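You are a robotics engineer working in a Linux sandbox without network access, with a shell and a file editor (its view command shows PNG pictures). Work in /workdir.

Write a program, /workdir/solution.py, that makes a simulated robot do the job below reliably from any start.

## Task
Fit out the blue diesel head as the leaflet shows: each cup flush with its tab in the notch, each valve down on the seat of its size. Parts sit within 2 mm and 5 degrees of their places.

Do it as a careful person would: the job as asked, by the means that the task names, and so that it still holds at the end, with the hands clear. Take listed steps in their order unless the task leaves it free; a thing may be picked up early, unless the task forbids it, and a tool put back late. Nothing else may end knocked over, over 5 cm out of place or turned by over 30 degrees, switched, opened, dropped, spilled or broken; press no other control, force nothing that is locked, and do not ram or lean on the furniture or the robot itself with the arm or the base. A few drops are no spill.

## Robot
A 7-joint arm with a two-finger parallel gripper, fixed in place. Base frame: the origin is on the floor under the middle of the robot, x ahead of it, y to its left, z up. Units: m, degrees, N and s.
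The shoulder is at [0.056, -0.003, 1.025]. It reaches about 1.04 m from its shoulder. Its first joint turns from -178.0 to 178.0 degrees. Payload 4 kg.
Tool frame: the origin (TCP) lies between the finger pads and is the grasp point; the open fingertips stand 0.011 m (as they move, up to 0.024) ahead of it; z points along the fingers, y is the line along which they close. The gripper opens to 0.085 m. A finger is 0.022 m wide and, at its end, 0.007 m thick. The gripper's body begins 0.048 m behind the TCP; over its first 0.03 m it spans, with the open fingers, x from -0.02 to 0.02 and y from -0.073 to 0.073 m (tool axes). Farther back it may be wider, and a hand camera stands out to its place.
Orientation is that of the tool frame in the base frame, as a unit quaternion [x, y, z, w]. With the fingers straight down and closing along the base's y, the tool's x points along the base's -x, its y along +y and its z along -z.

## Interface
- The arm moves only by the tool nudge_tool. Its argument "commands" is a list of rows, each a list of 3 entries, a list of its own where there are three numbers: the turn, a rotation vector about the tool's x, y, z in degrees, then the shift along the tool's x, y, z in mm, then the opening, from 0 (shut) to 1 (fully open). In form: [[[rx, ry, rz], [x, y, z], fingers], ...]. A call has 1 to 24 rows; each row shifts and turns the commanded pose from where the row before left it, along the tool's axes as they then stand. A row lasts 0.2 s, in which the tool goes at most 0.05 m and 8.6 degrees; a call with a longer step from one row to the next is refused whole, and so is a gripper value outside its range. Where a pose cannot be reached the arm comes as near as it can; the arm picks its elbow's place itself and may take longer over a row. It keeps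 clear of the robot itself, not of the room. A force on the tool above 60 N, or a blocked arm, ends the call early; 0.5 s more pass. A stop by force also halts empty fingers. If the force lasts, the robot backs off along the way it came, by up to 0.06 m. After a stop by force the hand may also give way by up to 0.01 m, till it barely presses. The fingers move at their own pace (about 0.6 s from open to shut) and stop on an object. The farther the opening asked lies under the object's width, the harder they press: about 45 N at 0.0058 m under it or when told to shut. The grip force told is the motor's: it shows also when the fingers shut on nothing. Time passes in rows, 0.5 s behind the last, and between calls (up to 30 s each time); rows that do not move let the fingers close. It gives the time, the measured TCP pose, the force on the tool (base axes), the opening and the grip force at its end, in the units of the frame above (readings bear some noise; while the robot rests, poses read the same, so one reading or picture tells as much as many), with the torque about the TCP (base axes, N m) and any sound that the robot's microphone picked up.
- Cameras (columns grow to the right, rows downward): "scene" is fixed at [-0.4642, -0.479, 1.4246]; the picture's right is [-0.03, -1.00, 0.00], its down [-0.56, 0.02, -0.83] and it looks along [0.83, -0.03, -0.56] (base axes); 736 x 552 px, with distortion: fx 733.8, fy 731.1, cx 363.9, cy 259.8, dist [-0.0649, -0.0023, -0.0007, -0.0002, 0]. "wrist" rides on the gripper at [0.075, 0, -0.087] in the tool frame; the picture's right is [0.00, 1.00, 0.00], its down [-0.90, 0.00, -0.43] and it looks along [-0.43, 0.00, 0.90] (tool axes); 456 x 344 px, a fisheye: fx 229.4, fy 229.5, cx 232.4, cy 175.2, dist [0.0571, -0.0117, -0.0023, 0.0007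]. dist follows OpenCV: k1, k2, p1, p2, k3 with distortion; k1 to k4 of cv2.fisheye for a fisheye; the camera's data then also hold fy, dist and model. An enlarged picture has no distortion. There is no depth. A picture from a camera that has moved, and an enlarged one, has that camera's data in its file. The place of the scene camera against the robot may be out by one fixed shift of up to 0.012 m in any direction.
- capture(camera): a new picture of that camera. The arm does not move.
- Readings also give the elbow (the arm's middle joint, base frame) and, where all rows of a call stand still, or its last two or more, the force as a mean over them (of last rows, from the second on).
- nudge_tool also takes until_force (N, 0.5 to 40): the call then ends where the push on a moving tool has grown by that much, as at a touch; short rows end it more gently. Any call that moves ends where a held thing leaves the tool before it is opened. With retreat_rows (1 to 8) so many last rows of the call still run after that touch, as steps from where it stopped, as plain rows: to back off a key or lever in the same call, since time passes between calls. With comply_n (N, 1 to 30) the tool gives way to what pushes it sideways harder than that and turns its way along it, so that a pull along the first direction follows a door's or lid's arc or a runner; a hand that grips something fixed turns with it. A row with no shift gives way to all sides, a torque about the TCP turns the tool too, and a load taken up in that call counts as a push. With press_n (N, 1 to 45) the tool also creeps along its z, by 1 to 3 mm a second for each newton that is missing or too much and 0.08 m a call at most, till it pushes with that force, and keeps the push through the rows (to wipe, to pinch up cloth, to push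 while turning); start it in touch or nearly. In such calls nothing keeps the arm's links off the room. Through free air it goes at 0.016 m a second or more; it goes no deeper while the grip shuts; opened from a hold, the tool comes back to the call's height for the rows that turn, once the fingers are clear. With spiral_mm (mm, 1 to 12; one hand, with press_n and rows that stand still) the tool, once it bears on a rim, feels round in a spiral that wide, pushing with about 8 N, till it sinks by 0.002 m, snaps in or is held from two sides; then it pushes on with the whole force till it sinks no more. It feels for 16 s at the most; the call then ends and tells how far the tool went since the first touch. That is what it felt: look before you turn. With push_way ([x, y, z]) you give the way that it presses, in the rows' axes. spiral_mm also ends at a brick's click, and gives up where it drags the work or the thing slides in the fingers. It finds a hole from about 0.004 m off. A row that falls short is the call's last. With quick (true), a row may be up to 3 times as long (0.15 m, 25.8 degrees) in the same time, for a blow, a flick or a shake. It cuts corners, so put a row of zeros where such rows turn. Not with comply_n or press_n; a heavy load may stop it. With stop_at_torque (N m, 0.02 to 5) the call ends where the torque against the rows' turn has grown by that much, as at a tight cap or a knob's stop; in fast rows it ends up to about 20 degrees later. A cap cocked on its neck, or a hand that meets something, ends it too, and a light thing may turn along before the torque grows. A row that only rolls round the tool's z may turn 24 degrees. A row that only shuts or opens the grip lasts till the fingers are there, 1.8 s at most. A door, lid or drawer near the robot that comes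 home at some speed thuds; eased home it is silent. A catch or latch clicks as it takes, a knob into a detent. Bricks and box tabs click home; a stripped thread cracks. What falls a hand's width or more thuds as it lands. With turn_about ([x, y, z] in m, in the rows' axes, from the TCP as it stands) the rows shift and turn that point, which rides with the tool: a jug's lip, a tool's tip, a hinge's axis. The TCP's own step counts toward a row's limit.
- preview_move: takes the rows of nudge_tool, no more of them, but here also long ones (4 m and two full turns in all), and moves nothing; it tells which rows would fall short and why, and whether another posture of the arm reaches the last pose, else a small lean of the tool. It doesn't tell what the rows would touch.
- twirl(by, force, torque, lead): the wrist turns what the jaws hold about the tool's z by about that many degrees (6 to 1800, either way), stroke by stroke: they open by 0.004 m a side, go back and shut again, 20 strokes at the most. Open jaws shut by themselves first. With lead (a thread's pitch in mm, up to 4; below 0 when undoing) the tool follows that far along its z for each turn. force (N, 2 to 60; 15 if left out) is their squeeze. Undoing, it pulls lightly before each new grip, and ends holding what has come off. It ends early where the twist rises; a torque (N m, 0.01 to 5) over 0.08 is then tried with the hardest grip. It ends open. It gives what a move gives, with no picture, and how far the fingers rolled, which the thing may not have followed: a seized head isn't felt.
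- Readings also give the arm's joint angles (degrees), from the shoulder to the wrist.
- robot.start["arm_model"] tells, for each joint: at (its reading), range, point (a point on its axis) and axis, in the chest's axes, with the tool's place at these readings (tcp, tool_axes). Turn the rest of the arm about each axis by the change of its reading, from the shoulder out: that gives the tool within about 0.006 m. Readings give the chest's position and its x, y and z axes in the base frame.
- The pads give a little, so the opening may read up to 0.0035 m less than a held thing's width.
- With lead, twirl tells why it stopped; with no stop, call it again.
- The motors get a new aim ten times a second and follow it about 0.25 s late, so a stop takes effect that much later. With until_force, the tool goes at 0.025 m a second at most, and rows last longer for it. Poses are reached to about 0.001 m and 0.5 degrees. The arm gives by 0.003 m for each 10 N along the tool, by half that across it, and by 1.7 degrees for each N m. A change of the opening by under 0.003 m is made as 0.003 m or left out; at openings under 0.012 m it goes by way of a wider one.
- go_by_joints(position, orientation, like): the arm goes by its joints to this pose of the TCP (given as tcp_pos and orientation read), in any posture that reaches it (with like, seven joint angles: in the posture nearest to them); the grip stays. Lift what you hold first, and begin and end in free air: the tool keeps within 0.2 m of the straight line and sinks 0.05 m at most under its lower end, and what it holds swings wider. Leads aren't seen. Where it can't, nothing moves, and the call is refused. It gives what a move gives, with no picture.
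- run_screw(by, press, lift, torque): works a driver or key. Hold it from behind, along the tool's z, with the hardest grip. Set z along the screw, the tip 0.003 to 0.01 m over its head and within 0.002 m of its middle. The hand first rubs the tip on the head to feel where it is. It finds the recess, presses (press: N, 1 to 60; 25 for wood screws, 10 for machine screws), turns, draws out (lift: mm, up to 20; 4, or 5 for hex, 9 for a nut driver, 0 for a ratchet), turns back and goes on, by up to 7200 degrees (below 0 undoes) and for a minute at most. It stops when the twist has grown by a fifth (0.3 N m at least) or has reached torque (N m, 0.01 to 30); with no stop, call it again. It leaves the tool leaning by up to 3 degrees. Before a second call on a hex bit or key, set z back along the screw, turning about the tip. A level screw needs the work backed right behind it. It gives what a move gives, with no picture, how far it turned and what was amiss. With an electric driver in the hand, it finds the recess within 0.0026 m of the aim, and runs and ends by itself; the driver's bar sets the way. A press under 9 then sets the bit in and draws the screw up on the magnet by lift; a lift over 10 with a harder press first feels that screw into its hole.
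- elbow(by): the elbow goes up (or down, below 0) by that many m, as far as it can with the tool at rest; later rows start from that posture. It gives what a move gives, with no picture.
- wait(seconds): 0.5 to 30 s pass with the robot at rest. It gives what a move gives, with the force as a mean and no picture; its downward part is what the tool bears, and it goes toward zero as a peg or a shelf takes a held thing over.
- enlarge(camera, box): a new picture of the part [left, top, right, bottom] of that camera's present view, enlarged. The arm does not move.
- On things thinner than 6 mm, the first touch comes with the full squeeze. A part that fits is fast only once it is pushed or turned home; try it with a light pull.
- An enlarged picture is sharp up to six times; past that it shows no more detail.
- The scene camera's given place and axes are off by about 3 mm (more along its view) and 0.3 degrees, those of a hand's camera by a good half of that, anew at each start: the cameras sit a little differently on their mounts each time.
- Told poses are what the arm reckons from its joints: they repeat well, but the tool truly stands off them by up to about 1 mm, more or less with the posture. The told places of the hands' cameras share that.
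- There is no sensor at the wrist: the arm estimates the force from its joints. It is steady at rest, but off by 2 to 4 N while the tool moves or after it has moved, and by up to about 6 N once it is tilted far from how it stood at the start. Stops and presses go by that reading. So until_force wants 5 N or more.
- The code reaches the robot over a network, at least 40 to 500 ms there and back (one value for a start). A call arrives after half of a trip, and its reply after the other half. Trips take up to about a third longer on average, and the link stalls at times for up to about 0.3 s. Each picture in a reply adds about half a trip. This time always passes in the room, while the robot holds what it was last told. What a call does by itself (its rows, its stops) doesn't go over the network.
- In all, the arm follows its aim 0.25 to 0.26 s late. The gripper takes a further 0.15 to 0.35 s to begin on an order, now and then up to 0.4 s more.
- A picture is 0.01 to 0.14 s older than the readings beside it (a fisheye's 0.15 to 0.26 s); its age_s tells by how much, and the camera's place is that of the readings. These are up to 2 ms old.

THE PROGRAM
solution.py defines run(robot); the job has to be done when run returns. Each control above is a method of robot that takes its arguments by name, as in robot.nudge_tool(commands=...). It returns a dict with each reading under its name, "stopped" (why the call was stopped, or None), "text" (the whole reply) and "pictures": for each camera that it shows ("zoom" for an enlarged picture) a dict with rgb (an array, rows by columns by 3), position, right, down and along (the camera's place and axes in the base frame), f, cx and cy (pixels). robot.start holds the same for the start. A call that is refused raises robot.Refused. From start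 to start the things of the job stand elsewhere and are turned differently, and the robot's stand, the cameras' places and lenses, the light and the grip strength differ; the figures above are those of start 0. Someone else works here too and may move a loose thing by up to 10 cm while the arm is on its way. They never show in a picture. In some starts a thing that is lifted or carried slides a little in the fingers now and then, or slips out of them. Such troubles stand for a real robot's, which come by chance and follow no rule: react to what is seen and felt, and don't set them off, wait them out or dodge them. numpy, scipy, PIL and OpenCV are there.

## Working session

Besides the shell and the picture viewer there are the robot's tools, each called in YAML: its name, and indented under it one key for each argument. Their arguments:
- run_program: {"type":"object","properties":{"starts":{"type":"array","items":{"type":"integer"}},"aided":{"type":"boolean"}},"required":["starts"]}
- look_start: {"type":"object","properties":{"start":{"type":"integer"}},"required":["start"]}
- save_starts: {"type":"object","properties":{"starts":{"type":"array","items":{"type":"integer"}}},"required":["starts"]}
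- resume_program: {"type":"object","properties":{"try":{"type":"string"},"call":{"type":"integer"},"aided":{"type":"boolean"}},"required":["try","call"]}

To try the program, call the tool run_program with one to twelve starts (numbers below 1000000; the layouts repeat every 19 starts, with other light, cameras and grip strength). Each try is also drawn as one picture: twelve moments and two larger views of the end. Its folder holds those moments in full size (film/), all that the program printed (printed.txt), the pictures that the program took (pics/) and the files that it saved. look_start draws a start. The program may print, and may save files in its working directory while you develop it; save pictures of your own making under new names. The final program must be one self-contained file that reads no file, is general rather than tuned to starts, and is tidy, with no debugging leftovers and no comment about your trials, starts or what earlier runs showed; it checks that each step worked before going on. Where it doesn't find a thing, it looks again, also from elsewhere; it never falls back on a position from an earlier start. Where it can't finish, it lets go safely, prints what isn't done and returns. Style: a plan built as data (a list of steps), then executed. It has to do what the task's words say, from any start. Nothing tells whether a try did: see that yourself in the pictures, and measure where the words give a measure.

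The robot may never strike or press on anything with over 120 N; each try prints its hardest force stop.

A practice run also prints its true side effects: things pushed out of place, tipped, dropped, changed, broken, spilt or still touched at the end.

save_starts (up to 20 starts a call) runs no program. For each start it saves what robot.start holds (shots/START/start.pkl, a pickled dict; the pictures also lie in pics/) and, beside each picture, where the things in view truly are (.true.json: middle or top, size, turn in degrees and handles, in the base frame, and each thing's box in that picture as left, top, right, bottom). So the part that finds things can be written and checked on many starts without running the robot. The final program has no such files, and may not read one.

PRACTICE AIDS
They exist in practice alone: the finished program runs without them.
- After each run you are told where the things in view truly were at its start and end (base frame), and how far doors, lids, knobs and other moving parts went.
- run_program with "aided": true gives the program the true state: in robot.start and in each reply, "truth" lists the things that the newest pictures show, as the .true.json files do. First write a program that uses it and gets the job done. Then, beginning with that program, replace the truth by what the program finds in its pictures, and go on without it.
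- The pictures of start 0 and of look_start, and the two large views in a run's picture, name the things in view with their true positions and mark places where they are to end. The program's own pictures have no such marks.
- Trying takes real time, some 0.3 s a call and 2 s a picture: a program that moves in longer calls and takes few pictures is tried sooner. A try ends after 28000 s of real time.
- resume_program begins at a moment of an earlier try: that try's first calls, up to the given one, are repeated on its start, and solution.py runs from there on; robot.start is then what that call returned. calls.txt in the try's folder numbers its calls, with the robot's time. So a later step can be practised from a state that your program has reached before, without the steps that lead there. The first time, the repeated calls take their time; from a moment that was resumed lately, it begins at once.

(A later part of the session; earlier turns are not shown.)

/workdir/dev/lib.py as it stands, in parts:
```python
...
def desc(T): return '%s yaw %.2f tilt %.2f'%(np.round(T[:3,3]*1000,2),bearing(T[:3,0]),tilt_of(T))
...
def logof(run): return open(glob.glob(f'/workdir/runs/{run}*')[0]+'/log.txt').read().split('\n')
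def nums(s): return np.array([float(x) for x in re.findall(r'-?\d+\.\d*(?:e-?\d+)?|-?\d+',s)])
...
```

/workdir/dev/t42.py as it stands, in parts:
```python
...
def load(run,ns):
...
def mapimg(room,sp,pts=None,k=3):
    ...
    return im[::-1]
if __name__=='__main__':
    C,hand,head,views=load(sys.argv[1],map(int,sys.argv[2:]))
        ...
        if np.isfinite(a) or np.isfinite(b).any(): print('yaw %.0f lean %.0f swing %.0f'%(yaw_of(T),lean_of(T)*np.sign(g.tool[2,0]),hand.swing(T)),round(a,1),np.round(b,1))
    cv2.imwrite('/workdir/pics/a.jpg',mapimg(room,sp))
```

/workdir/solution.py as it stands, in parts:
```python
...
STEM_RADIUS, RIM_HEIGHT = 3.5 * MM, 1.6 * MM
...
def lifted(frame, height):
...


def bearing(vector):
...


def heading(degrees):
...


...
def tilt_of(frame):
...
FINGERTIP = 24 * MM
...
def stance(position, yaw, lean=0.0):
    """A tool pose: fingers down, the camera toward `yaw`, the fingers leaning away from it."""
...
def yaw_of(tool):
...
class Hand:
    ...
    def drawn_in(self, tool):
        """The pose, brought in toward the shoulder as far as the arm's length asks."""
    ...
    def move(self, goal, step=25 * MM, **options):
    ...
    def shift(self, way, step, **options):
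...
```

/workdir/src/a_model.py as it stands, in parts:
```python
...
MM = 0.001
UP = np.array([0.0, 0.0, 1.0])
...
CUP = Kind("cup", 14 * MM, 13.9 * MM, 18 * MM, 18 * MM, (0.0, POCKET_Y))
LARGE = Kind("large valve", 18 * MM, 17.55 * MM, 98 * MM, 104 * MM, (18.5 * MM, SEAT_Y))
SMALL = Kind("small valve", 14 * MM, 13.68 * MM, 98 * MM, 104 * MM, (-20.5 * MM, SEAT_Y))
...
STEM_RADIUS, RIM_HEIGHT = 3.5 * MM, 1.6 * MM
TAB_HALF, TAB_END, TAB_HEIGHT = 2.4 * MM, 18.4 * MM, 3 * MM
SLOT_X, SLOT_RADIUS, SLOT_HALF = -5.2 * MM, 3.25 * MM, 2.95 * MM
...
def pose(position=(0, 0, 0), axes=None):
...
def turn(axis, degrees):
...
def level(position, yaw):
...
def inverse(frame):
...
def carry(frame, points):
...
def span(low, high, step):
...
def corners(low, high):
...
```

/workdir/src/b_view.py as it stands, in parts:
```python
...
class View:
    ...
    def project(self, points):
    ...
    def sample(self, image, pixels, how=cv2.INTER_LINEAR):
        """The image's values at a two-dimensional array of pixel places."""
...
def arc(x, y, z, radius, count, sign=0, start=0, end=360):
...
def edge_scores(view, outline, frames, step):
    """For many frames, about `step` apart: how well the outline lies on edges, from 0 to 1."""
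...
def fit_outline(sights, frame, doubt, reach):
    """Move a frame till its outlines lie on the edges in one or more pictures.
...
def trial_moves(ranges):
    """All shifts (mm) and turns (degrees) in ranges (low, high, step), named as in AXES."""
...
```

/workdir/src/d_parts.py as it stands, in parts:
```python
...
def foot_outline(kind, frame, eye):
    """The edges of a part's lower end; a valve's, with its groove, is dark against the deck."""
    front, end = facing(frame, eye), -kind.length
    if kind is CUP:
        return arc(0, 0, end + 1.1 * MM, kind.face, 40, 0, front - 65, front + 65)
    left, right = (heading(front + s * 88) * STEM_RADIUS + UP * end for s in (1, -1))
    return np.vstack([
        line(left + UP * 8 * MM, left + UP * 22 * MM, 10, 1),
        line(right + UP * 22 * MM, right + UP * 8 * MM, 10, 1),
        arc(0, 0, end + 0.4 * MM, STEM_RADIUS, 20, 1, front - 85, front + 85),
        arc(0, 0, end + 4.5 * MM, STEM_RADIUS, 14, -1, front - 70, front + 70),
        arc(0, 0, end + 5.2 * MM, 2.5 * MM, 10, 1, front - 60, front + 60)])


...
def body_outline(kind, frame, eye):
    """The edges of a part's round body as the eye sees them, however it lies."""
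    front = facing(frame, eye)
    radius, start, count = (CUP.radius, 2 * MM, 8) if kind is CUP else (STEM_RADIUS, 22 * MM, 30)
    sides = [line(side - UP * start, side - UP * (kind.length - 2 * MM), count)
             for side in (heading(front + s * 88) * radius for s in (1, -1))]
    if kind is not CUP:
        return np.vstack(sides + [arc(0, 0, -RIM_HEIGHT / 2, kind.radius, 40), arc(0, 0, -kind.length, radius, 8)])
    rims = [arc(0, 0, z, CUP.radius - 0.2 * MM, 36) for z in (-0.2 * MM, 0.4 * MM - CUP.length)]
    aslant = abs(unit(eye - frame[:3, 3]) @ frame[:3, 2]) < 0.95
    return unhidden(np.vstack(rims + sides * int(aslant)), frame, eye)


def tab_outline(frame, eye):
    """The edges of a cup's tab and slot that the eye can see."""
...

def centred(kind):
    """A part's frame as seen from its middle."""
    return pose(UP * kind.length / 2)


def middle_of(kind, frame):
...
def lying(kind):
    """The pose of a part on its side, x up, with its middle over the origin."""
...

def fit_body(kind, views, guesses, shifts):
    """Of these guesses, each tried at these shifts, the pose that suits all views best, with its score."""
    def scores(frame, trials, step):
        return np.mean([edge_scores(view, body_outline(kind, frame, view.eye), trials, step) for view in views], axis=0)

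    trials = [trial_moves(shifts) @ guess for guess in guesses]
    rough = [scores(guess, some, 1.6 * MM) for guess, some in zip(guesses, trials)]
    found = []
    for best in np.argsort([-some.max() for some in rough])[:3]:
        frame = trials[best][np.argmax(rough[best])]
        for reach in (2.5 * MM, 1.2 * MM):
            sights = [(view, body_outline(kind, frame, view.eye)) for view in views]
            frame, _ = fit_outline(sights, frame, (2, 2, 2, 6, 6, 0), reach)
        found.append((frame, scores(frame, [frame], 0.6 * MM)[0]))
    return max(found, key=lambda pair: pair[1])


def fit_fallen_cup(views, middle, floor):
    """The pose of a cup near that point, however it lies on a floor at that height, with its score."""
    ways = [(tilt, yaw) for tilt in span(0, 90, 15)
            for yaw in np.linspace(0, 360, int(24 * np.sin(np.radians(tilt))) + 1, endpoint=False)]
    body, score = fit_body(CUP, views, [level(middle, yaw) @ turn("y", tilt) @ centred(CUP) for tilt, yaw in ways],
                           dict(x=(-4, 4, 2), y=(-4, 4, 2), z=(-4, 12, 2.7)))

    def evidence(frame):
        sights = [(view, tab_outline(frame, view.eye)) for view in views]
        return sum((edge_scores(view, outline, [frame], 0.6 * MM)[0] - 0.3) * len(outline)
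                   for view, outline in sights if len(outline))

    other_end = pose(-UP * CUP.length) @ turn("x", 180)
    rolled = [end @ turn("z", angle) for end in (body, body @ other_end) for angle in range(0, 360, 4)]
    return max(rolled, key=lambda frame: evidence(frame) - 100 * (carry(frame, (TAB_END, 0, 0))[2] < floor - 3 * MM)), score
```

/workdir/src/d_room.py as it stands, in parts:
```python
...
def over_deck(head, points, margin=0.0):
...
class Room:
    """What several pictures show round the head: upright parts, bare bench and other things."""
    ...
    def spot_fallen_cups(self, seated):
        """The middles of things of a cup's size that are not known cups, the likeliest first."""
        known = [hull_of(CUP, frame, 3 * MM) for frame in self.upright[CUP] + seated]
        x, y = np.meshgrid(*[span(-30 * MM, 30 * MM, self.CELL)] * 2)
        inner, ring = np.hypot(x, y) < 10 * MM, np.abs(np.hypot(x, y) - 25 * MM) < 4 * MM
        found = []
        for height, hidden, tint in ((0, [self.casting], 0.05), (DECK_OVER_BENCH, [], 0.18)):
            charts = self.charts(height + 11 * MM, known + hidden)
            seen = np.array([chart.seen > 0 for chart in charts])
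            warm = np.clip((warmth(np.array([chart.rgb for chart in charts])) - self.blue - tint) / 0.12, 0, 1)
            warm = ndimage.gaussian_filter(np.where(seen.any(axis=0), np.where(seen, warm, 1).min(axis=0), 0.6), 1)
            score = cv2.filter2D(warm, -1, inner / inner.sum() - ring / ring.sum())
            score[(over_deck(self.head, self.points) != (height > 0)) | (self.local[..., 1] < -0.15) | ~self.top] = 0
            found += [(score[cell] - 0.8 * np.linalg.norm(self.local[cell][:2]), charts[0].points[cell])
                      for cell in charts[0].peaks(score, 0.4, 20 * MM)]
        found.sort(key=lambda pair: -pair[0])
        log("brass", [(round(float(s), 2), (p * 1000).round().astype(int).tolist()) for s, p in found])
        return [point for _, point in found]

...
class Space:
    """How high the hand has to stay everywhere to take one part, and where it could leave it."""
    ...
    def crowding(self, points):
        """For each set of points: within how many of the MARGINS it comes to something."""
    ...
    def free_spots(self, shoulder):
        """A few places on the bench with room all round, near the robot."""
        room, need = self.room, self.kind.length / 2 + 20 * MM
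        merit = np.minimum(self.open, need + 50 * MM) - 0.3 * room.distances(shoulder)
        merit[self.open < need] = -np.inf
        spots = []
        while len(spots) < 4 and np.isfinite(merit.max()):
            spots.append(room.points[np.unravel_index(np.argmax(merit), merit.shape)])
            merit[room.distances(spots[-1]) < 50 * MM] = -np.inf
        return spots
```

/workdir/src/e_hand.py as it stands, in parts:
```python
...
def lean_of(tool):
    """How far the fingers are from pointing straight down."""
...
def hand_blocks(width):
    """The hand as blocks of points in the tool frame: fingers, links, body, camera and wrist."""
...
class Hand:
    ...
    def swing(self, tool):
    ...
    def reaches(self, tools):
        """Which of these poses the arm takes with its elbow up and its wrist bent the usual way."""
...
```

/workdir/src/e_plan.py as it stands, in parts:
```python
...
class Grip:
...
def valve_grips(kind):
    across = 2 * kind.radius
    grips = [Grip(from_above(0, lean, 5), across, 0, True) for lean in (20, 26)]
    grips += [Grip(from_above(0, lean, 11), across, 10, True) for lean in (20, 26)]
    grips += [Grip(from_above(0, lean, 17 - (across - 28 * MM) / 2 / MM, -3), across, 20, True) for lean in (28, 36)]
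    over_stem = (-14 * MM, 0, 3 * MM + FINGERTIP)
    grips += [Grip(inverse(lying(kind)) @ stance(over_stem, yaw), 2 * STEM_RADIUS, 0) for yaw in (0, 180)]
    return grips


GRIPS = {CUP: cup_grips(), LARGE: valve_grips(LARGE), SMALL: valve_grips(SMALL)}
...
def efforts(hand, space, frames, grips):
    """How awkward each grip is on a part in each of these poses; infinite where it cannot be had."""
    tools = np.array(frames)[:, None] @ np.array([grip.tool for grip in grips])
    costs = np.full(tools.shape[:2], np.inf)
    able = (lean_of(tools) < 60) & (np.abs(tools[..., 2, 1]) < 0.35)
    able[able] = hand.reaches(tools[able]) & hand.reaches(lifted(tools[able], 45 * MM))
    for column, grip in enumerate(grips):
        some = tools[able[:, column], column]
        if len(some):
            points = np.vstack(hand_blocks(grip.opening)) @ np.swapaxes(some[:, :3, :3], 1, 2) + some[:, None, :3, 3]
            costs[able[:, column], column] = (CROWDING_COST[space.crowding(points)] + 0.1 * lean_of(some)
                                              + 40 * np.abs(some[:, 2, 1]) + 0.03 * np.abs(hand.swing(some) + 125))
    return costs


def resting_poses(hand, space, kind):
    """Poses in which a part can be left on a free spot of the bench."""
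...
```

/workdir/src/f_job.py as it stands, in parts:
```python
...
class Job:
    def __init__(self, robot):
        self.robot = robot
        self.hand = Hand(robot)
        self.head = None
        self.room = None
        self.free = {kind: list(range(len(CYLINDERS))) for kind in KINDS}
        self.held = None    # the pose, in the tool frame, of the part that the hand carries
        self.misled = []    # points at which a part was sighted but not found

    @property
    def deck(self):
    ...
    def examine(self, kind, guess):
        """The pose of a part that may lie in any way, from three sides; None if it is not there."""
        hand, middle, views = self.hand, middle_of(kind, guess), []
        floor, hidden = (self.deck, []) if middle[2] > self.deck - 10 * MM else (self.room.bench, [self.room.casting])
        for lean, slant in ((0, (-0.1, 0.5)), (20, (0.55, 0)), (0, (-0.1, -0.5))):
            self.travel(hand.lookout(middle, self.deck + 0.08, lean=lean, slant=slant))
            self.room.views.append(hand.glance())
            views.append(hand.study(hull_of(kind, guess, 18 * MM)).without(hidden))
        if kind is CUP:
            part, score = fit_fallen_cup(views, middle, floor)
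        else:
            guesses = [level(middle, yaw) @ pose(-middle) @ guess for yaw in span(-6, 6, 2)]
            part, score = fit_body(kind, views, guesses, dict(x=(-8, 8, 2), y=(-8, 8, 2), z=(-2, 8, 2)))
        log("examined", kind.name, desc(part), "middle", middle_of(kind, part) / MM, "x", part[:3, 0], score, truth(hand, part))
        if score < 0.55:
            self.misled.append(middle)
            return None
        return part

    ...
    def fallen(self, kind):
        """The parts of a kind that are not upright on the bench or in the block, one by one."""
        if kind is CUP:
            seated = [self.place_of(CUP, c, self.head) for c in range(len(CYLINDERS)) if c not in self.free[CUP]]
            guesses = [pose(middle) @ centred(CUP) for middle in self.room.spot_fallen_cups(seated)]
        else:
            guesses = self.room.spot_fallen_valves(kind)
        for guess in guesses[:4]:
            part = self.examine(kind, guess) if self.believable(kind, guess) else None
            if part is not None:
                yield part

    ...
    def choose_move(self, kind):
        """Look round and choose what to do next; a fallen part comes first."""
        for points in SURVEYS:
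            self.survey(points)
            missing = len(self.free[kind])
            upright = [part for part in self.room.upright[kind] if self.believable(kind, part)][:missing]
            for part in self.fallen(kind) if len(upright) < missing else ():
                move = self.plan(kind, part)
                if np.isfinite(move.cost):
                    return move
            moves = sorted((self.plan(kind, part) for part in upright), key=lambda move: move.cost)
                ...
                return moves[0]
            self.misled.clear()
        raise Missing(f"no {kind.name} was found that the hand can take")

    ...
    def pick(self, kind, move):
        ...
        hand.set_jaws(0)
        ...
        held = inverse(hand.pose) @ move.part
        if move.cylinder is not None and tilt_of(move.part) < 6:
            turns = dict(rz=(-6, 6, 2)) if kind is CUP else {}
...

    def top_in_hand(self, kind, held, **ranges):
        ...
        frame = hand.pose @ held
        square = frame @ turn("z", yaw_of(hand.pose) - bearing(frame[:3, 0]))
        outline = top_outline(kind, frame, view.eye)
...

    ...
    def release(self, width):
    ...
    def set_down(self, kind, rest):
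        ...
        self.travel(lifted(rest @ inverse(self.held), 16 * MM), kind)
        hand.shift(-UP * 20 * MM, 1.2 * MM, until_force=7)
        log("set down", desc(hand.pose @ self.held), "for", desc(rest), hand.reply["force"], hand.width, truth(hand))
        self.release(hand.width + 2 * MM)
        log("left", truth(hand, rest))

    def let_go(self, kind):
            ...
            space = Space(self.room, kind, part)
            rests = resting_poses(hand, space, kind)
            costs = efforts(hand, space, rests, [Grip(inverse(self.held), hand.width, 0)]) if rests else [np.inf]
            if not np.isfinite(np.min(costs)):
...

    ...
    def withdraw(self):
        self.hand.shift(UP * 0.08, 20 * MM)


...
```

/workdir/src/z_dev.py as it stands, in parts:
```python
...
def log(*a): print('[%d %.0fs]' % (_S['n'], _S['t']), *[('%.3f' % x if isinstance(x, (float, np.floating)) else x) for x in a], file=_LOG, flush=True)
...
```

```bash
cd /workdir/dev; cat > t49.py <<'EOF'
from t42 import *
def crop(v,p,pts,S=260,R=.017):
    u=v.project(p); r=np.abs(v.project(p+corners((-R,)*3,(R,)*3))-u).max()
    k=S/2/r
    M=np.float32([[k,0,S/2-u[0]*k],[0,k,S/2-u[1]*k]])
    im=cv2.warpAffine(v.rgb[:,:,::-1].astype(np.uint8),M,(S,S),flags=cv2.INTER_CUBIC)
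    for q,col in pts:
        for x,y in (v.project(q)-u)*k+S/2: cv2.circle(im,(int(x*16),int(y*16)),14,col,-1,cv2.LINE_AA,4)
    return im
if __name__=='__main__':
    C,hand,head,views=load('018_start5',[97,100,103])
    part,score=fit_fallen_cup(views,np.array([0.148,-0.554,0.751]),0.74)
    a=np.hstack([crop(v,middle_of(CUP,part),[(carry(part,tab_outline(part,v.eye)[:,:3]),(0,0,255))],450) for v in views])
    C,hand,head,views=load('018_start4',[271,274,277])
    guess=level((0.1205,-0.651,0.74),145)@lying(LARGE); middle=middle_of(LARGE,guess)
    guesses = [level(middle, yaw) @ pose(-middle) @ guess for yaw in span(-6, 6, 2)]
    part, score = fit_body(LARGE, views, guesses, dict(x=(-8, 8, 2), y=(-8, 8, 2), z=(-2, 8, 2))); print(desc(part),score)
    b=np.hstack([crop(v,middle_of(LARGE,part),[(carry(part,body_outline(LARGE,part,v.eye)[:,:3]),(0,0,255))],450,0.04) for v in views])
    cv2.imwrite('/workdir/pics/a.jpg',np.vstack([a,b]))
EOF
python3 t49.py
```

```text
[ 168.74 -681.36  756.16] yaw 145.25 tilt 79.91 0.5942033956080307
```

View /workdir/pics/a.jpg

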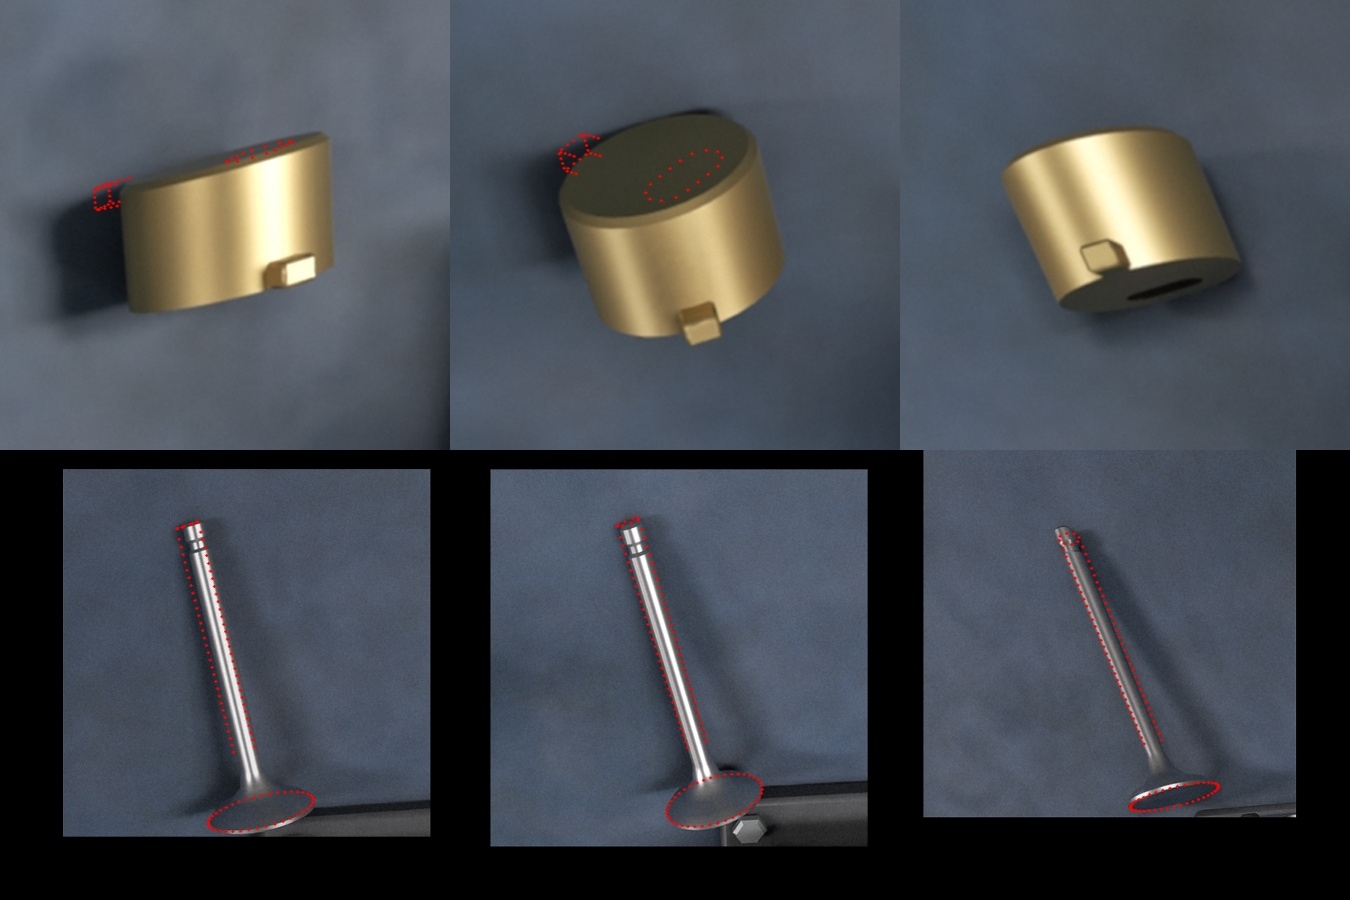

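```bash
cd /workdir; python3 - <<'EOF'
def sub(p,a,b,n=1):
    s=open(p).read(); assert s.count(a)>=1,(p,a); open(p,'w').write(s.replace(a,b))
p='src/d_parts.py'
s=open(p).read()
a=s.index('''    def evidence(frame):''')
s=s[:a]+'''    trials = []
    for end in (body, body @ pose(-UP * CUP.length) @ turn("x", 180)):
        seen = [fit_outline([(view, body_outline(CUP, end, view.eye))], end, (1, 1, 1, 0, 0, 0), 1.2 * MM)[0]
                for view in views]
        for roll in (turn("z", angle) for angle in range(0, 360, 3)):
            evidence = sum(tab_evidence(view, frame @ roll) for view, frame in zip(views, seen))
            sunk = carry(end @ roll, (TAB_END, 0, 0))[2] < floor - 3 * MM
            trials.append((evidence - 100 * sunk, end @ roll))
    log("evidence", [round(float(max(t[0] for t in part))) for part in (trials[:120], trials[120:])])
    return max(trials, key=lambda pair: pair[0])[1], score

'''
s=s.replace('''def centred(kind):''','''def tab_evidence(view, frame):
    """How much speaks for a cup's tab and slot being where this frame has them."""
    outline = tab_outline(frame, view.eye)
    if not len(outline):
        return 0.0
    pixels = view.project(carry(frame, outline[None, :, :3]))
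    shown = view.sample(view.free, pixels, cv2.INTER_NEAREST).sum()
    return edge_scores(view, outline, [frame], 0.6 * MM)[0] * max(shown, 0.7 * len(outline)) - 0.3 * shown


def centred(kind):''')
s=s.replace('''    rims = [arc(0, 0, z, CUP.radius - 0.2 * MM, 36) for z in (-0.2 * MM, 0.4 * MM - CUP.length)]''','''    rims = [arc(0, 0, z, CUP.face, 36) for z in (0, CHAMFER - CUP.length)]
    if carry(inverse(frame), eye)[2] < -CUP.length:
        rims.append(arc(0, 0, -CUP.length, CUP.face - CHAMFER, 24))''')
s=s.replace("end + 1.1 * MM, kind.face","end + CHAMFER, kind.face")
open(p,'w').write(s)
sub('src/a_model.py','TAB_HALF, TAB_END, TAB_HEIGHT = 2.4 * MM, 18.4 * MM, 3 * MM','TAB_HALF, TAB_END, TAB_HEIGHT, CHAMFER = 2.4 * MM, 18.4 * MM, 3 * MM, 1.1 * MM')
EOF
cd dev; cat > t46.py <<'EOF'
from t49 import *
rows=[]
for run in sys.argv[1:]:
    ex=[(int(l[1:].split()[0]),nums(l.split('middle')[1])[:3]*MM,float(l.split('TRUE')[0].split()[-1])) for l in logof(run) if 'examined cup' in l]
    last=None
    for n,mid,sc in ex:
        if sc<0.55 or (last is not None and np.linalg.norm(mid-last)<1*MM): continue
        last=mid
        C,hand,head,views=load(run,[n-6,n-3,n])
        t=time.time(); part,score=fit_fallen_cup(views,np.r_[mid[:2]+0.002,0.751],0.7395)
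        print(run,n,desc(part),part[:3,0].round(2),round(score,2),round(time.time()-t,1))
        rows.append(np.hstack([crop(v,middle_of(CUP,part),[(carry(part,tab_outline(part,v.eye)[:,:3]),(0,0,255))],170,0.015) for v in views]))
        cv2.putText(rows[-1],str(n),(5,20),0,0.7,(255,255,255),2)
while len(rows)%3: rows.append(rows[0]*0)
cv2.imwrite('/workdir/pics/a.jpg',np.vstack([np.hstack(rows[i:i+3]) for i in range(0,len(rows),3)]))
EOF
python3 t46.py 017_start2 017_start3 018_start4 018_start5 | paste - - | cut -c1-150
```

```text
evidence [32, -18]	017_start2 79 [ 177.72 -807.08  754.11] yaw -145.44 tilt 90.88 [-0.75 -0.52  0.41] 0.77 1.9
evidence [-27, 7]	017_start2 161 [ 171.52 -765.91  738.8 ] yaw -97.70 tilt 179.65 [-0.13 -0.99 -0.01] 0.87 1.9
evidence [5, -19]	017_start2 203 [ 164.01 -817.96  754.63] yaw -150.68 tilt 90.39 [-0.65 -0.36 -0.67] 0.83 1.7
evidence [6, -18]	017_start2 242 [ 163.64 -818.48  754.03] yaw -151.32 tilt 90.33 [-0.65 -0.36 -0.67] 0.81 1.7
evidence [-26, 7]	017_start2 281 [ 171.8  -765.87  739.15] yaw -98.16 tilt 179.47 [-0.14 -0.99 -0.01] 0.86 1.8
evidence [-22, 20]	017_start2 313 [ 174.58 -552.71  739.5 ] yaw -174.00 tilt 179.94 [-0.99 -0.1   0.  ] 0.91 1.8
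evidence [41, 8]	017_start2 343 [ 142.76 -582.79  754.53] yaw 119.30 tilt 90.12 [-0.05  0.09  0.99] 0.79 1.7
evidence [-13, 6]	017_start2 372 [ 164.12 -818.48  755.74] yaw -148.37 tilt 87.66 [-0.6  -0.37 -0.71] 0.65 1.7
evidence [-4, 38]	017_start2 409 [ 126.6  -591.98  754.4 ] yaw -99.06 tilt 91.47 [-0.02 -0.16  0.99] 0.7 1.8
evidence [-24, 15]	017_start3 114 [ 147.8  -668.34  737.32] yaw -58.72 tilt 178.31 [ 0.52 -0.85 -0.02] 0.87 1.7
evidence [13, 6]	017_start3 142 [  27.36 -720.16  753.74] yaw -143.12 tilt 90.12 [-0.62 -0.47 -0.63] 0.81 1.7
evidence [33, -2]	017_start3 169 [ 111.34 -610.69  753.5 ] yaw -179.27 tilt 89.88 [-0.95 -0.01 -0.31] 0.73 1.6
evidence [-3, 28]	017_start3 196 [ 104.99 -611.78  754.17] yaw 152.24 tilt 91.70 [-0.69  0.36  0.63] 0.69 1.8
evidence [-19, 20]	018_start4 52 [ 131.26 -617.36  738.36] yaw -67.59 tilt 179.54 [ 0.38 -0.92 -0.01] 0.88 1.9
evidence [-24, 21]	018_start4 82 [ 352.13 -329.83  737.96] yaw 0.83 tilt 179.78 [ 1.    0.01 -0.  ] 0.88 1.8
evidence [45, 3]	018_start4 111 [ 384.47 -360.05  754.49] yaw 89.32 tilt 89.95 [0.   0.36 0.93] 0.75 1.8
evidence [38, 4]	018_start4 142 [ 362.33 -337.01  754.9 ] yaw -89.45 tilt 90.15 [ 0.   -0.21  0.98] 0.7 1.9
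evidence [-22, 17]	018_start5 48 [  67.05 -599.4   738.67] yaw 18.00 tilt 179.64 [ 0.95  0.31 -0.01] 0.9 1.8
evidence [-24, 18]	018_start5 75 [ 430.42 -422.73  738.63] yaw 60.00 tilt 179.75 [0.5  0.87 0.  ] 0.89 1.8
evidence [44, 4]	018_start5 103 [ 157.19 -557.16  754.32] yaw 61.08 tilt 89.89 [0.05 0.09 0.99] 0.76 1.7
evidence [68, 0]	018_start5 141 [ 176.16 -623.83  757.91] yaw 102.86 tilt 0.10 [-0.22  0.97 -0.  ] 0.87 1.7
evidence [35, 2]	018_start5 310 [ 396.81 -390.18  753.62] yaw 30.92 tilt 89.76 [0.85 0.51 0.16] 0.82 1.7
evidence [30, 0]	018_start5 338 [ 397.73 -366.54  753.87] yaw 153.07 tilt 89.60 [-0.09  0.05  0.99] 0.81 1.7
evidence [33, 3]	018_start5 367 [ 364.98 -343.    754.29] yaw -60.26 tilt 89.79 [ 0.1  -0.18  0.98] 0.66 1.8
```

View /workdir/pics/a.jpg

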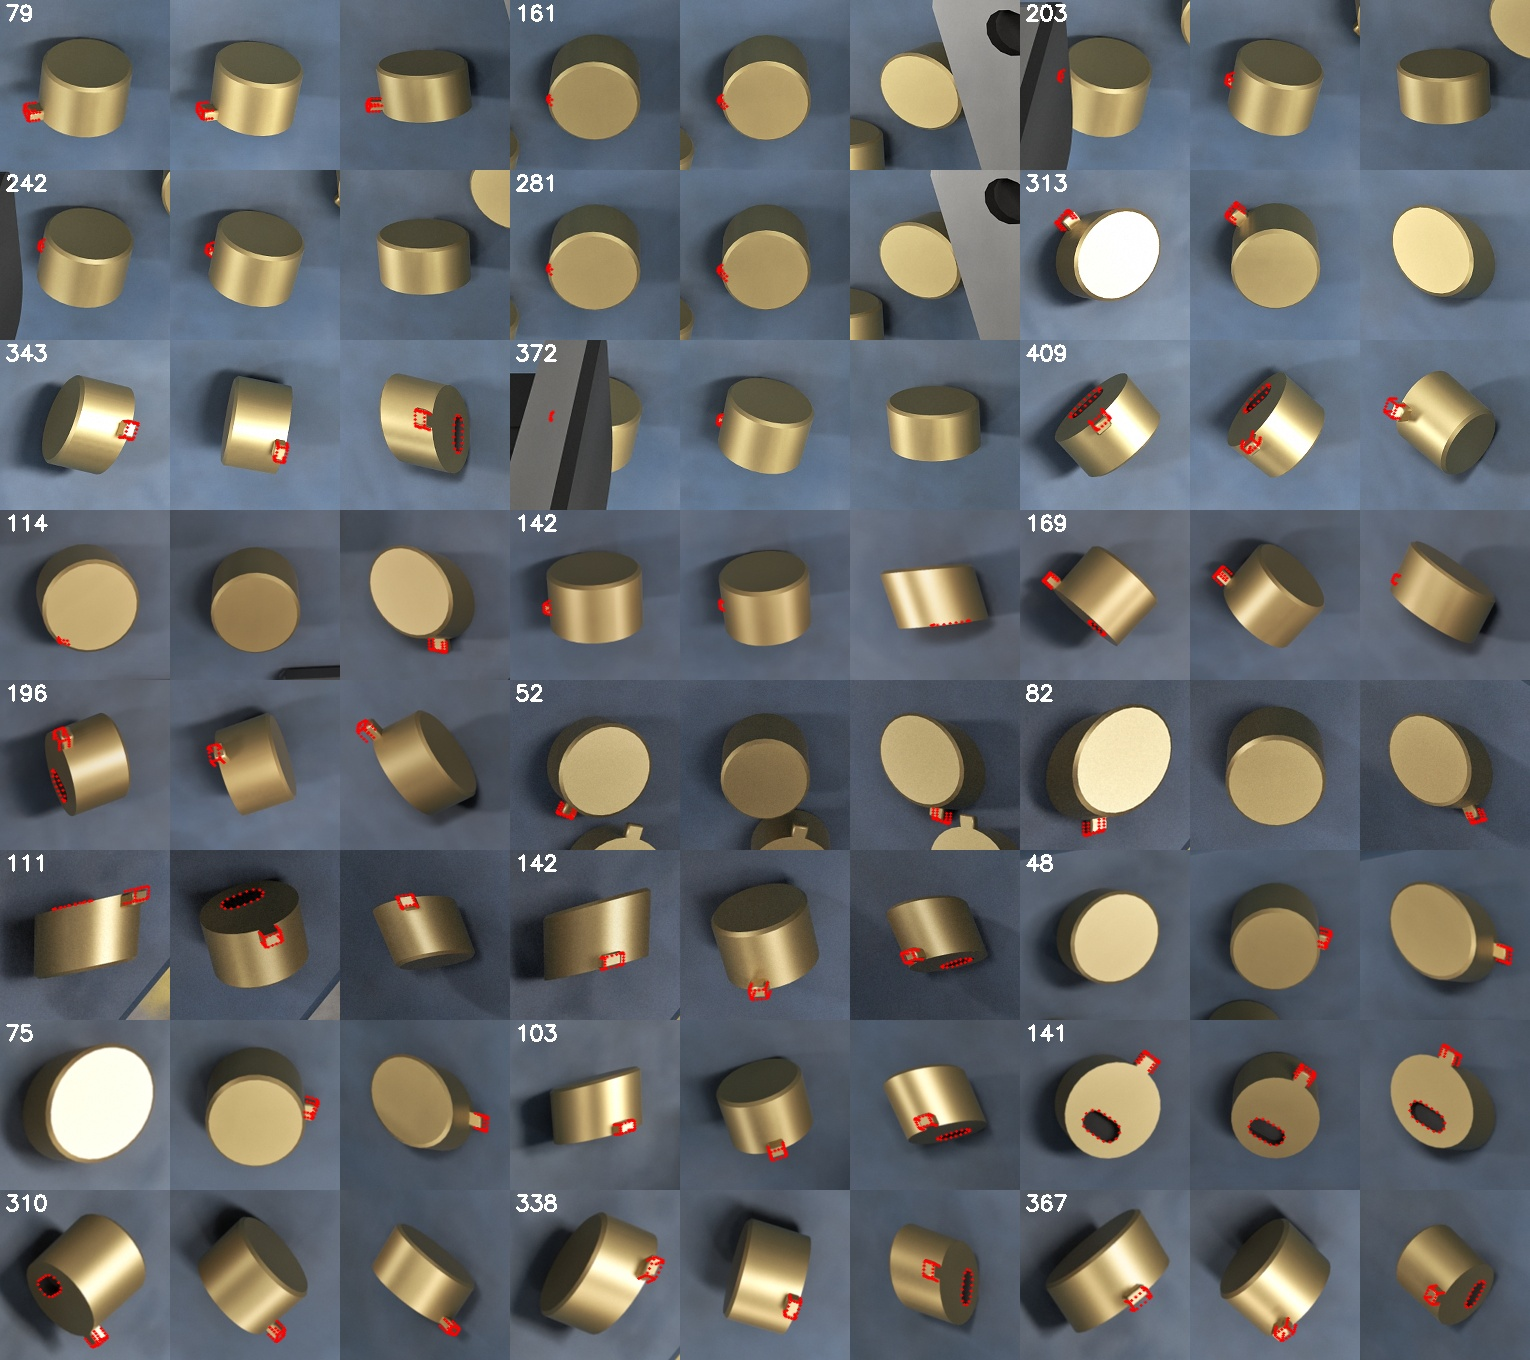

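```bash
cd /workdir; python3 - <<'EOF'
def sub(p,a,b,n=1):
    s=open(p).read(); assert s.count(a)>=1,(p,a); open(p,'w').write(s.replace(a,b))
p='src/d_parts.py'
sub(p,'''        seen = [fit_outline([(view, body_outline(CUP, end, view.eye))], end, (1, 1, 1, 0, 0, 0), 1.2 * MM)[0]
                for view in views]
''','''        seen = [as_seen(CUP, view, end) for view in views]
''')
s=open(p).read()
a=s.index('def fit_body'); b=s.index('def fit_fallen_cup')
s=s[:a]+'''def as_seen(kind, view, frame):
    """A part's pose, shifted to suit one picture: each has its own share of the arm's errors."""
    return fit_outline([(view, body_outline(kind, frame, view.eye))], frame, (1, 1, 1, 0, 0, 0), 1.2 * MM)[0]


def fit_body(kind, views, guesses, shifts):
    """Of these guesses, each tried at these shifts, the pose that suits all views best, with its score."""
    def scores(view, frame, trials, step):
        return edge_scores(view, body_outline(kind, frame, view.eye), trials, step)

    trials = [trial_moves(shifts) @ guess for guess in guesses]
    rough = [sum(scores(view, guess, some, 1.6 * MM) for view in views) for guess, some in zip(guesses, trials)]
    found = []
    for best in np.argsort([-some.max() for some in rough])[:3]:
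        frame = trials[best][np.argmax(rough[best])]
        for reach in (2.5 * MM, 1.2 * MM):
            sights = [(view, body_outline(kind, frame, view.eye)) for view in views]
            frame, _ = fit_outline(sights, frame, (2, 2, 2, 6, 6, 0), reach)
        found.append((frame, np.median([scores(view, frame, [as_seen(kind, view, frame)], 0.6 * MM) for view in views])))
    return max(found, key=lambda pair: pair[1])


'''+s[b:]
open(p,'w').write(s)
EOF
cd dev; cat > t50.py <<'EOF'
from t49 import *
g=Room.__init__.__globals__; g['log']=lambda *a:None
for run in sys.argv[1:]:
    ex=[(int(l[1:].split()[0]),nums(l.split('middle')[1])[:3]*MM,float(l.split('TRUE')[0].split()[-1]),l) for l in logof(run) if 'examined' in l]
    out=[]
    for n,mid,sc,l in ex:
        C,hand,head,views=load(run,[n-6,n-3,n])
        if 'examined cup' in l: part,score=fit_fallen_cup(views,np.r_[mid[:2]+0.002,0.751],0.7395)
        else:
            yaw=nums(l.split('yaw')[1])[0]; kind=LARGE if 'large' in l else SMALL
            guesses = [level(np.r_[mid[:2]+0.002,0.74], yaw+d) @ lying(kind) for d in span(-6, 6, 2)]
            part, score = fit_body(kind, views, guesses, dict(x=(-8, 8, 2), y=(-8, 8, 2), z=(-2, 8, 2)))
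        out.append('%s%.2f>%.2f'%('' if 'examined cup' in l else 'V',sc,score))
    print(run,' '.join(out))
EOF
python3 t50.py 017_start2 017_start3 018_start4 018_start5
cat > t51.py <<'EOF'
from t42 import *
C,hand,head,views=load('018_start4',[264,266,268,269,272,275])
room=Room(head,views[:3],[LARGE,SMALL])
part=level((0.128,-0.655,0.74),145)@lying(LARGE)
sp=Space(room,LARGE,part); G=GRIPS[LARGE]
alike=[part @ turn("z", angle) for angle in range(0, 360, 15)]
print(np.round(efforts(hand,sp,alike,G).min(axis=0),1))
for g in G:
    T=part@g.tool; P=carry(T,np.vstack(hand_blocks(g.opening)))
    print(desc(T),'lean',round(lean_of(T)),'swing',round(hand.swing(T)),hand.reaches(T[None]),'low',round((P[:,2].min()-room.bench)/MM,1),sp.crowding(P[None]))
rests=resting_poses(hand,sp,LARGE); print(np.round(efforts(hand,sp,rests,G).min(axis=0),1), sp.free_spots(hand.shoulder))
cv2.imwrite('/workdir/pics/a.jpg',mapimg(room,sp,carry(part@G[-1].tool,np.vstack(hand_blocks(G[-1].opening)))))
EOF
python3 t51.py | grep -v upright
```

```text
017_start2 0.78>0.80 0.44>0.43 0.10>0.04 0.34>0.32 0.94>0.97 0.93>0.97 0.84>0.85 0.83>0.84 0.82>0.84 0.40>0.41 0.11>0.00 0.33>0.33 0.94>0.97 0.91>0.94 0.78>0.82 0.67>0.75 0.44>0.45 0.11>0.00 0.78>0.77
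017_start3 0.90>0.95 0.82>0.85 0.78>0.80 0.75>0.70 0.44>0.45 0.10>0.00 0.28>0.33
018_start4 0.89>0.90 0.91>0.94 0.79>0.79 0.73>0.79 V0.56>0.50 V0.58>0.53 V0.59>0.49 V0.57>0.51 V0.59>0.57 V0.52>0.62
018_start5 0.90>0.89 0.89>0.90 0.78>0.77 0.31>0.32 0.89>0.92 0.30>0.34 0.34>0.29 0.41>0.34 0.31>0.34 0.30>0.28 0.35>0.32 0.42>0.39 0.46>0.83 0.82>0.83 0.80>0.82 0.68>0.84 V0.46>0.72 V0.58>0.59 V0.59>0.64Traceback (most recent call last):
  File "/workdir/dev/t51.py", line 2, in <module>
    C,hand,head,views=load('018_start4',[264,266,268,269,272,275])
                      ~~~~^^^^^^^^^^^^^^^^^^^^^^^^^^^^^^^^^^^^^^^^
  File "/workdir/dev/t42.py", line 9, in load
    views.append(hand.masked(pic(C[n][2])))
                             ~~~^^^^^^^^^
  File "/workdir/dev/lib.py", line 27, in pic
    p=r['pictures'][k] if k else list(r['pictures'].values())[-1]
                                 ~~~~~~~~~~~~~~~~~~~~~~~~~~~~^^^^
IndexError: list index out of range
```

```bash
cd /workdir/dev; sed -i 's/\[264,266,268,269,272,275\]/[264,266,268]/' t51.py; python3 t51.py | grep -v upright
```

```text
[inf inf inf inf inf inf inf inf]
[ 171.31 -685.32  760.3 ] yaw 145.00 tilt 118.42 lean 62 swing -147 [False] low -0.6 [4]
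[ 171.08 -685.17  760.75] yaw 145.00 tilt 124.42 lean 56 swing -146 [False] low -1.7 [4]
[ 175.63 -688.35  763.16] yaw 145.00 tilt 118.42 lean 62 swing -147 [False] low 2.3 [4]
[ 175.14 -688.01  764.14] yaw 145.00 tilt 124.42 lean 56 swing -146 [False] low 1.7 [4]
[ 174.82 -687.78  768.05] yaw 145.00 tilt 126.42 lean 54 swing -146 [False] low 5.1 [4]
[ 173.59 -686.92  769.16] yaw 145.00 tilt 134.42 lean 46 swing -145 [False] low 4.7 [4]
[ 139.47 -663.03  767.  ] yaw 145.00 tilt 180.00 lean 0 swing -132 [ True] low 3.2 [4]
[ 139.47 -663.03  767.  ] yaw -35.00 tilt 180.00 lean 0 swing 48 [ True] low 3.2 [4]
[ inf  inf  inf 11.9 11.6 10.7  0.   0. ] [array([ 0.159 , -0.5693,  0.7398]), array([ 0.059 , -0.7143,  0.7398]), array([ 0.1215, -0.6068,  0.7398]), array([ 0.0865, -0.6468,  0.7398])]
```

View /workdir/pics/a.jpg

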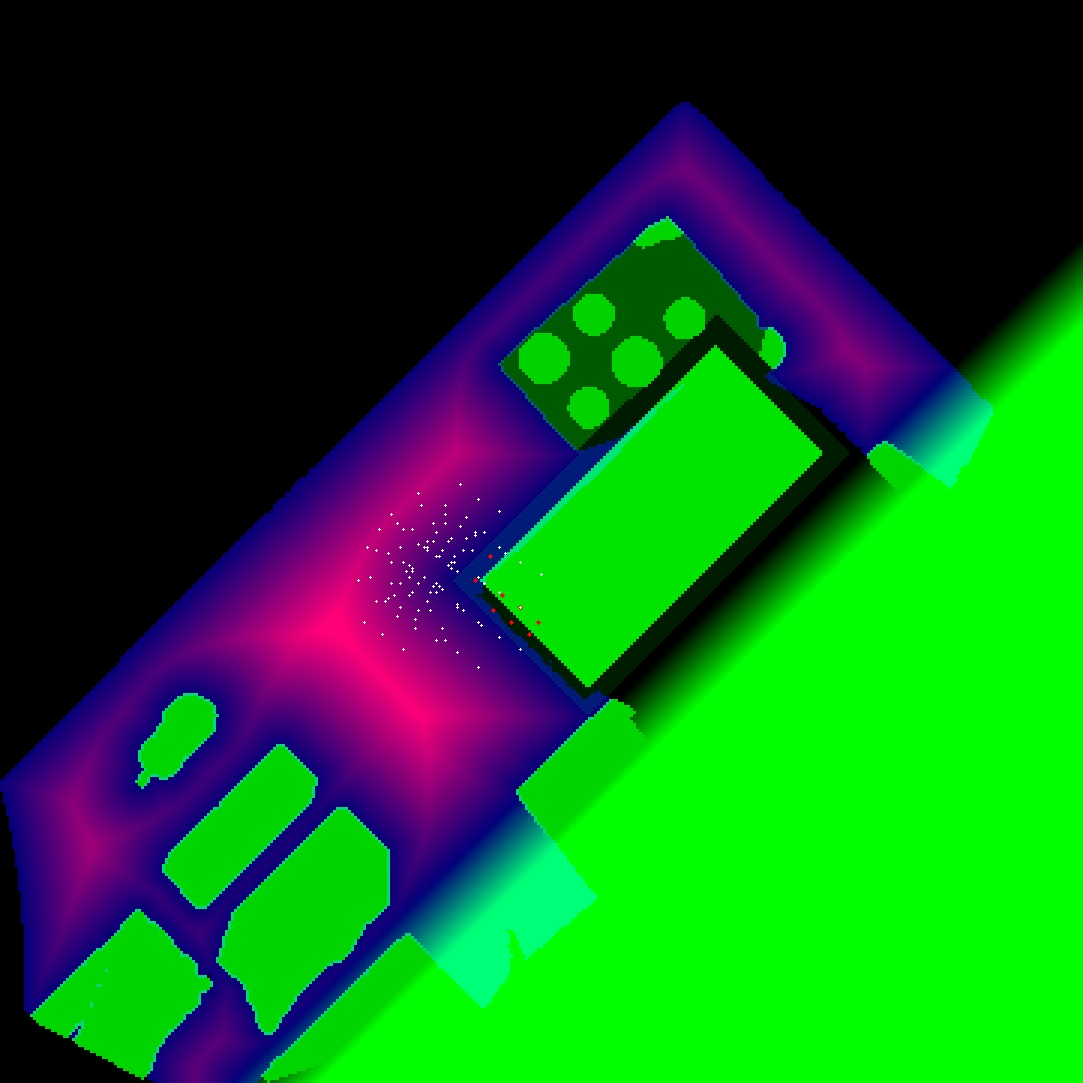

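```bash
cd /workdir; python3 - <<'EOF'
def sub(p,a,b,n=1):
    s=open(p).read(); assert s.count(a)>=1,(p,a); open(p,'w').write(s.replace(a,b))
p='src/e_plan.py'
sub(p,'''    over_stem = (-14 * MM, 0, 3 * MM + FINGERTIP)
    grips += [Grip(inverse(lying(kind)) @ stance(over_stem, yaw), 2 * STEM_RADIUS, 0) for yaw in (0, 180)]
    return grips''','''    for along in (-14, 4, 22):
        for lean in (0, 15, -15, 30, -30):
            tip = np.array([along, 0, 2.5 + 11 * heading(abs(lean))[1]]) * MM
            grips += [Grip(inverse(lying(kind)) @ stance(tip, yaw, lean) @ pose(-UP * FINGERTIP), 2 * STEM_RADIUS,
                           0.5 * (along + 14)) for yaw in (0, 180)]
    return grips''')
sub(p,'lean_of(tools) < 60','lean_of(tools) < 63')
p='src/d_room.py'
sub(p,'''            score[(over_deck(self.head, self.points) != (height > 0)) | (self.local[..., 1] < -0.15) | ~self.top] = 0
''','''            score *= self.top & seen.any(axis=0) & (self.local[..., 1] > -0.15)
            score *= over_deck(self.head, self.points) == (height > 0)
''')
sub(p,'''        merit[self.open < need] = -np.inf''','''        merit[(self.open < need) | (ndimage.distance_transform_edt(room.top) * room.CELL < 70 * MM)] = -np.inf''')
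sub(p,'''room with room all round''','''room with room all round''') if False else None
sub(p,'''"""A few places on the bench with room all round, near the robot."""''','''"""A few places with room all round, near the robot and away from the bench's edge."""''')
p='src/d_parts.py'
sub(p,'dict(x=(-4, 4, 2), y=(-4, 4, 2), z=(-4, 12, 2.7))','dict(x=(-9, 9, 2.25), y=(-9, 9, 2.25), z=(-3, 12, 3))')
p='src/f_job.py'
sub(p,'''        self.misled = []    # points at which a part was sighted but not found
''','''        self.misled = []    # points at which a part was sighted but not found
        self.left = []      # the pose in which the hand last left a part on the bench
''')
sub(p,'''        if score < 0.55:
            self.misled''','''        if score < (0.58 if kind is CUP else 0.4):
            self.misled''')
sub(p,'for guess in guesses[:4]:','for guess in self.left + guesses[:4]:')
sub(p,'''        self.release(hand.width + 2 * MM)
''','''        self.release(hand.width + 2 * MM)
        self.left = [rest]
''')
sub(p,'''        self.misled.clear()
        for _ in range(16):''','''        self.misled, self.left = [], []
        for _ in range(16):''')
sub(p,'if move.cylinder is not None and tilt_of(move.part) < 6:','if move.cylinder is not None:')
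sub(p,'''square = frame @ turn("z", yaw_of(hand.pose) - bearing(frame[:3, 0]))''','''square = frame @ turn("z", yaw_of(inverse(held)))''')
sub(p,'''            rests = resting_poses(hand, space, kind)
            costs''','''            rests = [lifted(rest, 4 * MM) for rest in resting_poses(hand, space, kind)]
            costs''')
sub(p,'''hand.shift(-UP * 20 * MM, 1.2 * MM, until_force=7)''','''hand.shift(-UP * 21 * MM, 1.2 * MM, until_force=7)''')
sub(p,'''        self.hand.shift(UP * 0.08, 20 * MM)''','''        self.hand.move(self.hand.drawn_in(lifted(self.hand.pose, 0.08)))''')
EOF
cat src/[a-z]_*.py dev/exp_drop.py > solution.py; cd dev; python3 t51.py | grep -v "upright\|yaw"
```

```text
[inf inf inf inf inf inf inf inf 1.5 inf inf 6.9 3.2 inf inf 8.6 5.2 inf 1.5 inf inf 6.9 3.2 inf inf 8.6 0.1 inf 1.6 inf inf 7.  3.3 inf inf 8.7]
[ inf  inf 12.5 11.9 11.6 10.7  0.   0.   1.5  1.6  2.3  1.6  3.3  3.4  5.3  4.5  0.   0.   1.6  1.6  1.6  1.6  3.3  3.3  4.6  5.3  0.   0.   1.6  1.5  1.6
  3.2  3.4  3.2  4.5  5.3] [array([ 0.159 , -0.5693,  0.7398]), array([ 0.059 , -0.7143,  0.7398]), array([ 0.1215, -0.6068,  0.7398]), array([ 0.0865, -0.6468,  0.7398])]
```

run_program:
  starts: [4,5]
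  aided: true

```text
start 4: the program ran to its end; ended at 1010 s after 611 calls; force stops 0; side effects: none; picture: runs/019_start4/film.png
truly, at the start (base frame, m): large intake valve middle [0.312, -0.492, 0.795], turned -138.0 degrees; small exhaust valve middle [0.353, -0.455, 0.795], turned -138.0 degrees; precombustion cup middle [0.195, -0.575, 0.749], turned -79.0 degrees; large intake valve middle [0.317, -0.415, 0.795], turned -138.0 degrees; small exhaust valve middle [0.271, -0.529, 0.795], turned -138.0 degrees; precombustion cup middle [0.158, -0.634, 0.749], turned -149.0 degrees; large intake valve middle [0.235, -0.489, 0.795], turned -138.0 degrees; small exhaust valve middle [0.276, -0.452, 0.795], turned -138.0 degrees; precombustion cup middle [0.11, -0.603, 0.749], turned -74.0 degrees; valve block middle [0.294, -0.472, 0.76], turned -138.0 degrees
truly, at the end (base frame, m): large intake valve middle [0.404, -0.561, 0.806], turned -121.0 degrees; small exhaust valve middle [0.376, -0.589, 0.806], turned 85.0 degrees; precombustion cup middle [0.248, -0.658, 0.846], turned -135.0 degrees; large intake valve middle [0.29, -0.674, 0.806], turned 120.0 degrees; small exhaust valve middle [0.32, -0.645, 0.806], turned -130.0 degrees; precombustion cup middle [0.361, -0.545, 0.846], turned -133.0 degrees; large intake valve middle [0.347, -0.618, 0.806], turned -120.0 degrees; small exhaust valve middle [0.263, -0.702, 0.806], turned -120.0 degrees; precombustion cup middle [0.305, -0.602, 0.846], turned -135.0 degrees; leaflet middle [0.43, -0.772, 0.873], turned -137.0 degrees; valve block middle [0.294, -0.472, 0.76], turned -138.0 degrees
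All cups and valves are fitted.

start 5: the program ran to its end; ended at 622 s after 376 calls; force stops 0; side effects: none; picture: runs/019_start5/film.png
truly, at the start (base frame, m): large intake valve middle [0.298, -0.504, 0.795], turned -135.0 degrees; small exhaust valve middle [0.337, -0.466, 0.795], turned -135.0 degrees; precombustion cup middle [0.181, -0.573, 0.749], turned -88.0 degrees; large intake valve middle [0.299, -0.427, 0.795], turned -135.0 degrees; small exhaust valve middle [0.259, -0.543, 0.795], turned -135.0 degrees; precombustion cup middle [0.15, -0.621, 0.749], turned -157.0 degrees; large intake valve middle [0.221, -0.504, 0.795], turned -135.0 degrees; small exhaust valve middle [0.26, -0.466, 0.795], turned -135.0 degrees; precombustion cup middle [0.091, -0.636, 0.749], turned -38.0 degrees; valve block middle [0.279, -0.485, 0.76], turned -135.0 degrees
truly, at the end (base frame, m): large intake valve middle [0.298, -0.504, 0.795], turned -135.0 degrees; small exhaust valve middle [0.337, -0.466, 0.795], turned -135.0 degrees; precombustion cup middle [0.305, -0.602, 0.846], turned -134.0 degrees; large intake valve middle [0.299, -0.427, 0.795], turned -135.0 degrees; small exhaust valve middle [0.259, -0.543, 0.795], turned -135.0 degrees; precombustion cup middle [0.03, -0.706, 0.756], turned 60.0 degrees; large intake valve middle [0.221, -0.504, 0.795], turned -135.0 degrees; small exhaust valve middle [0.26, -0.466, 0.795], turned -135.0 degrees; precombustion cup middle [0.248, -0.658, 0.846], turned -134.0 degrees; valve block middle [0.279, -0.485, 0.76], turned -135.0 degrees; leaflet middle [0.455, -0.743, 0.873], turned -136.0 degrees
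Stopped at 'fit': no cup was found that the hand can take.
Not done: fit; tumble; fit; fit; fit; tumble; fit; fit; fit; check all nine places.
```

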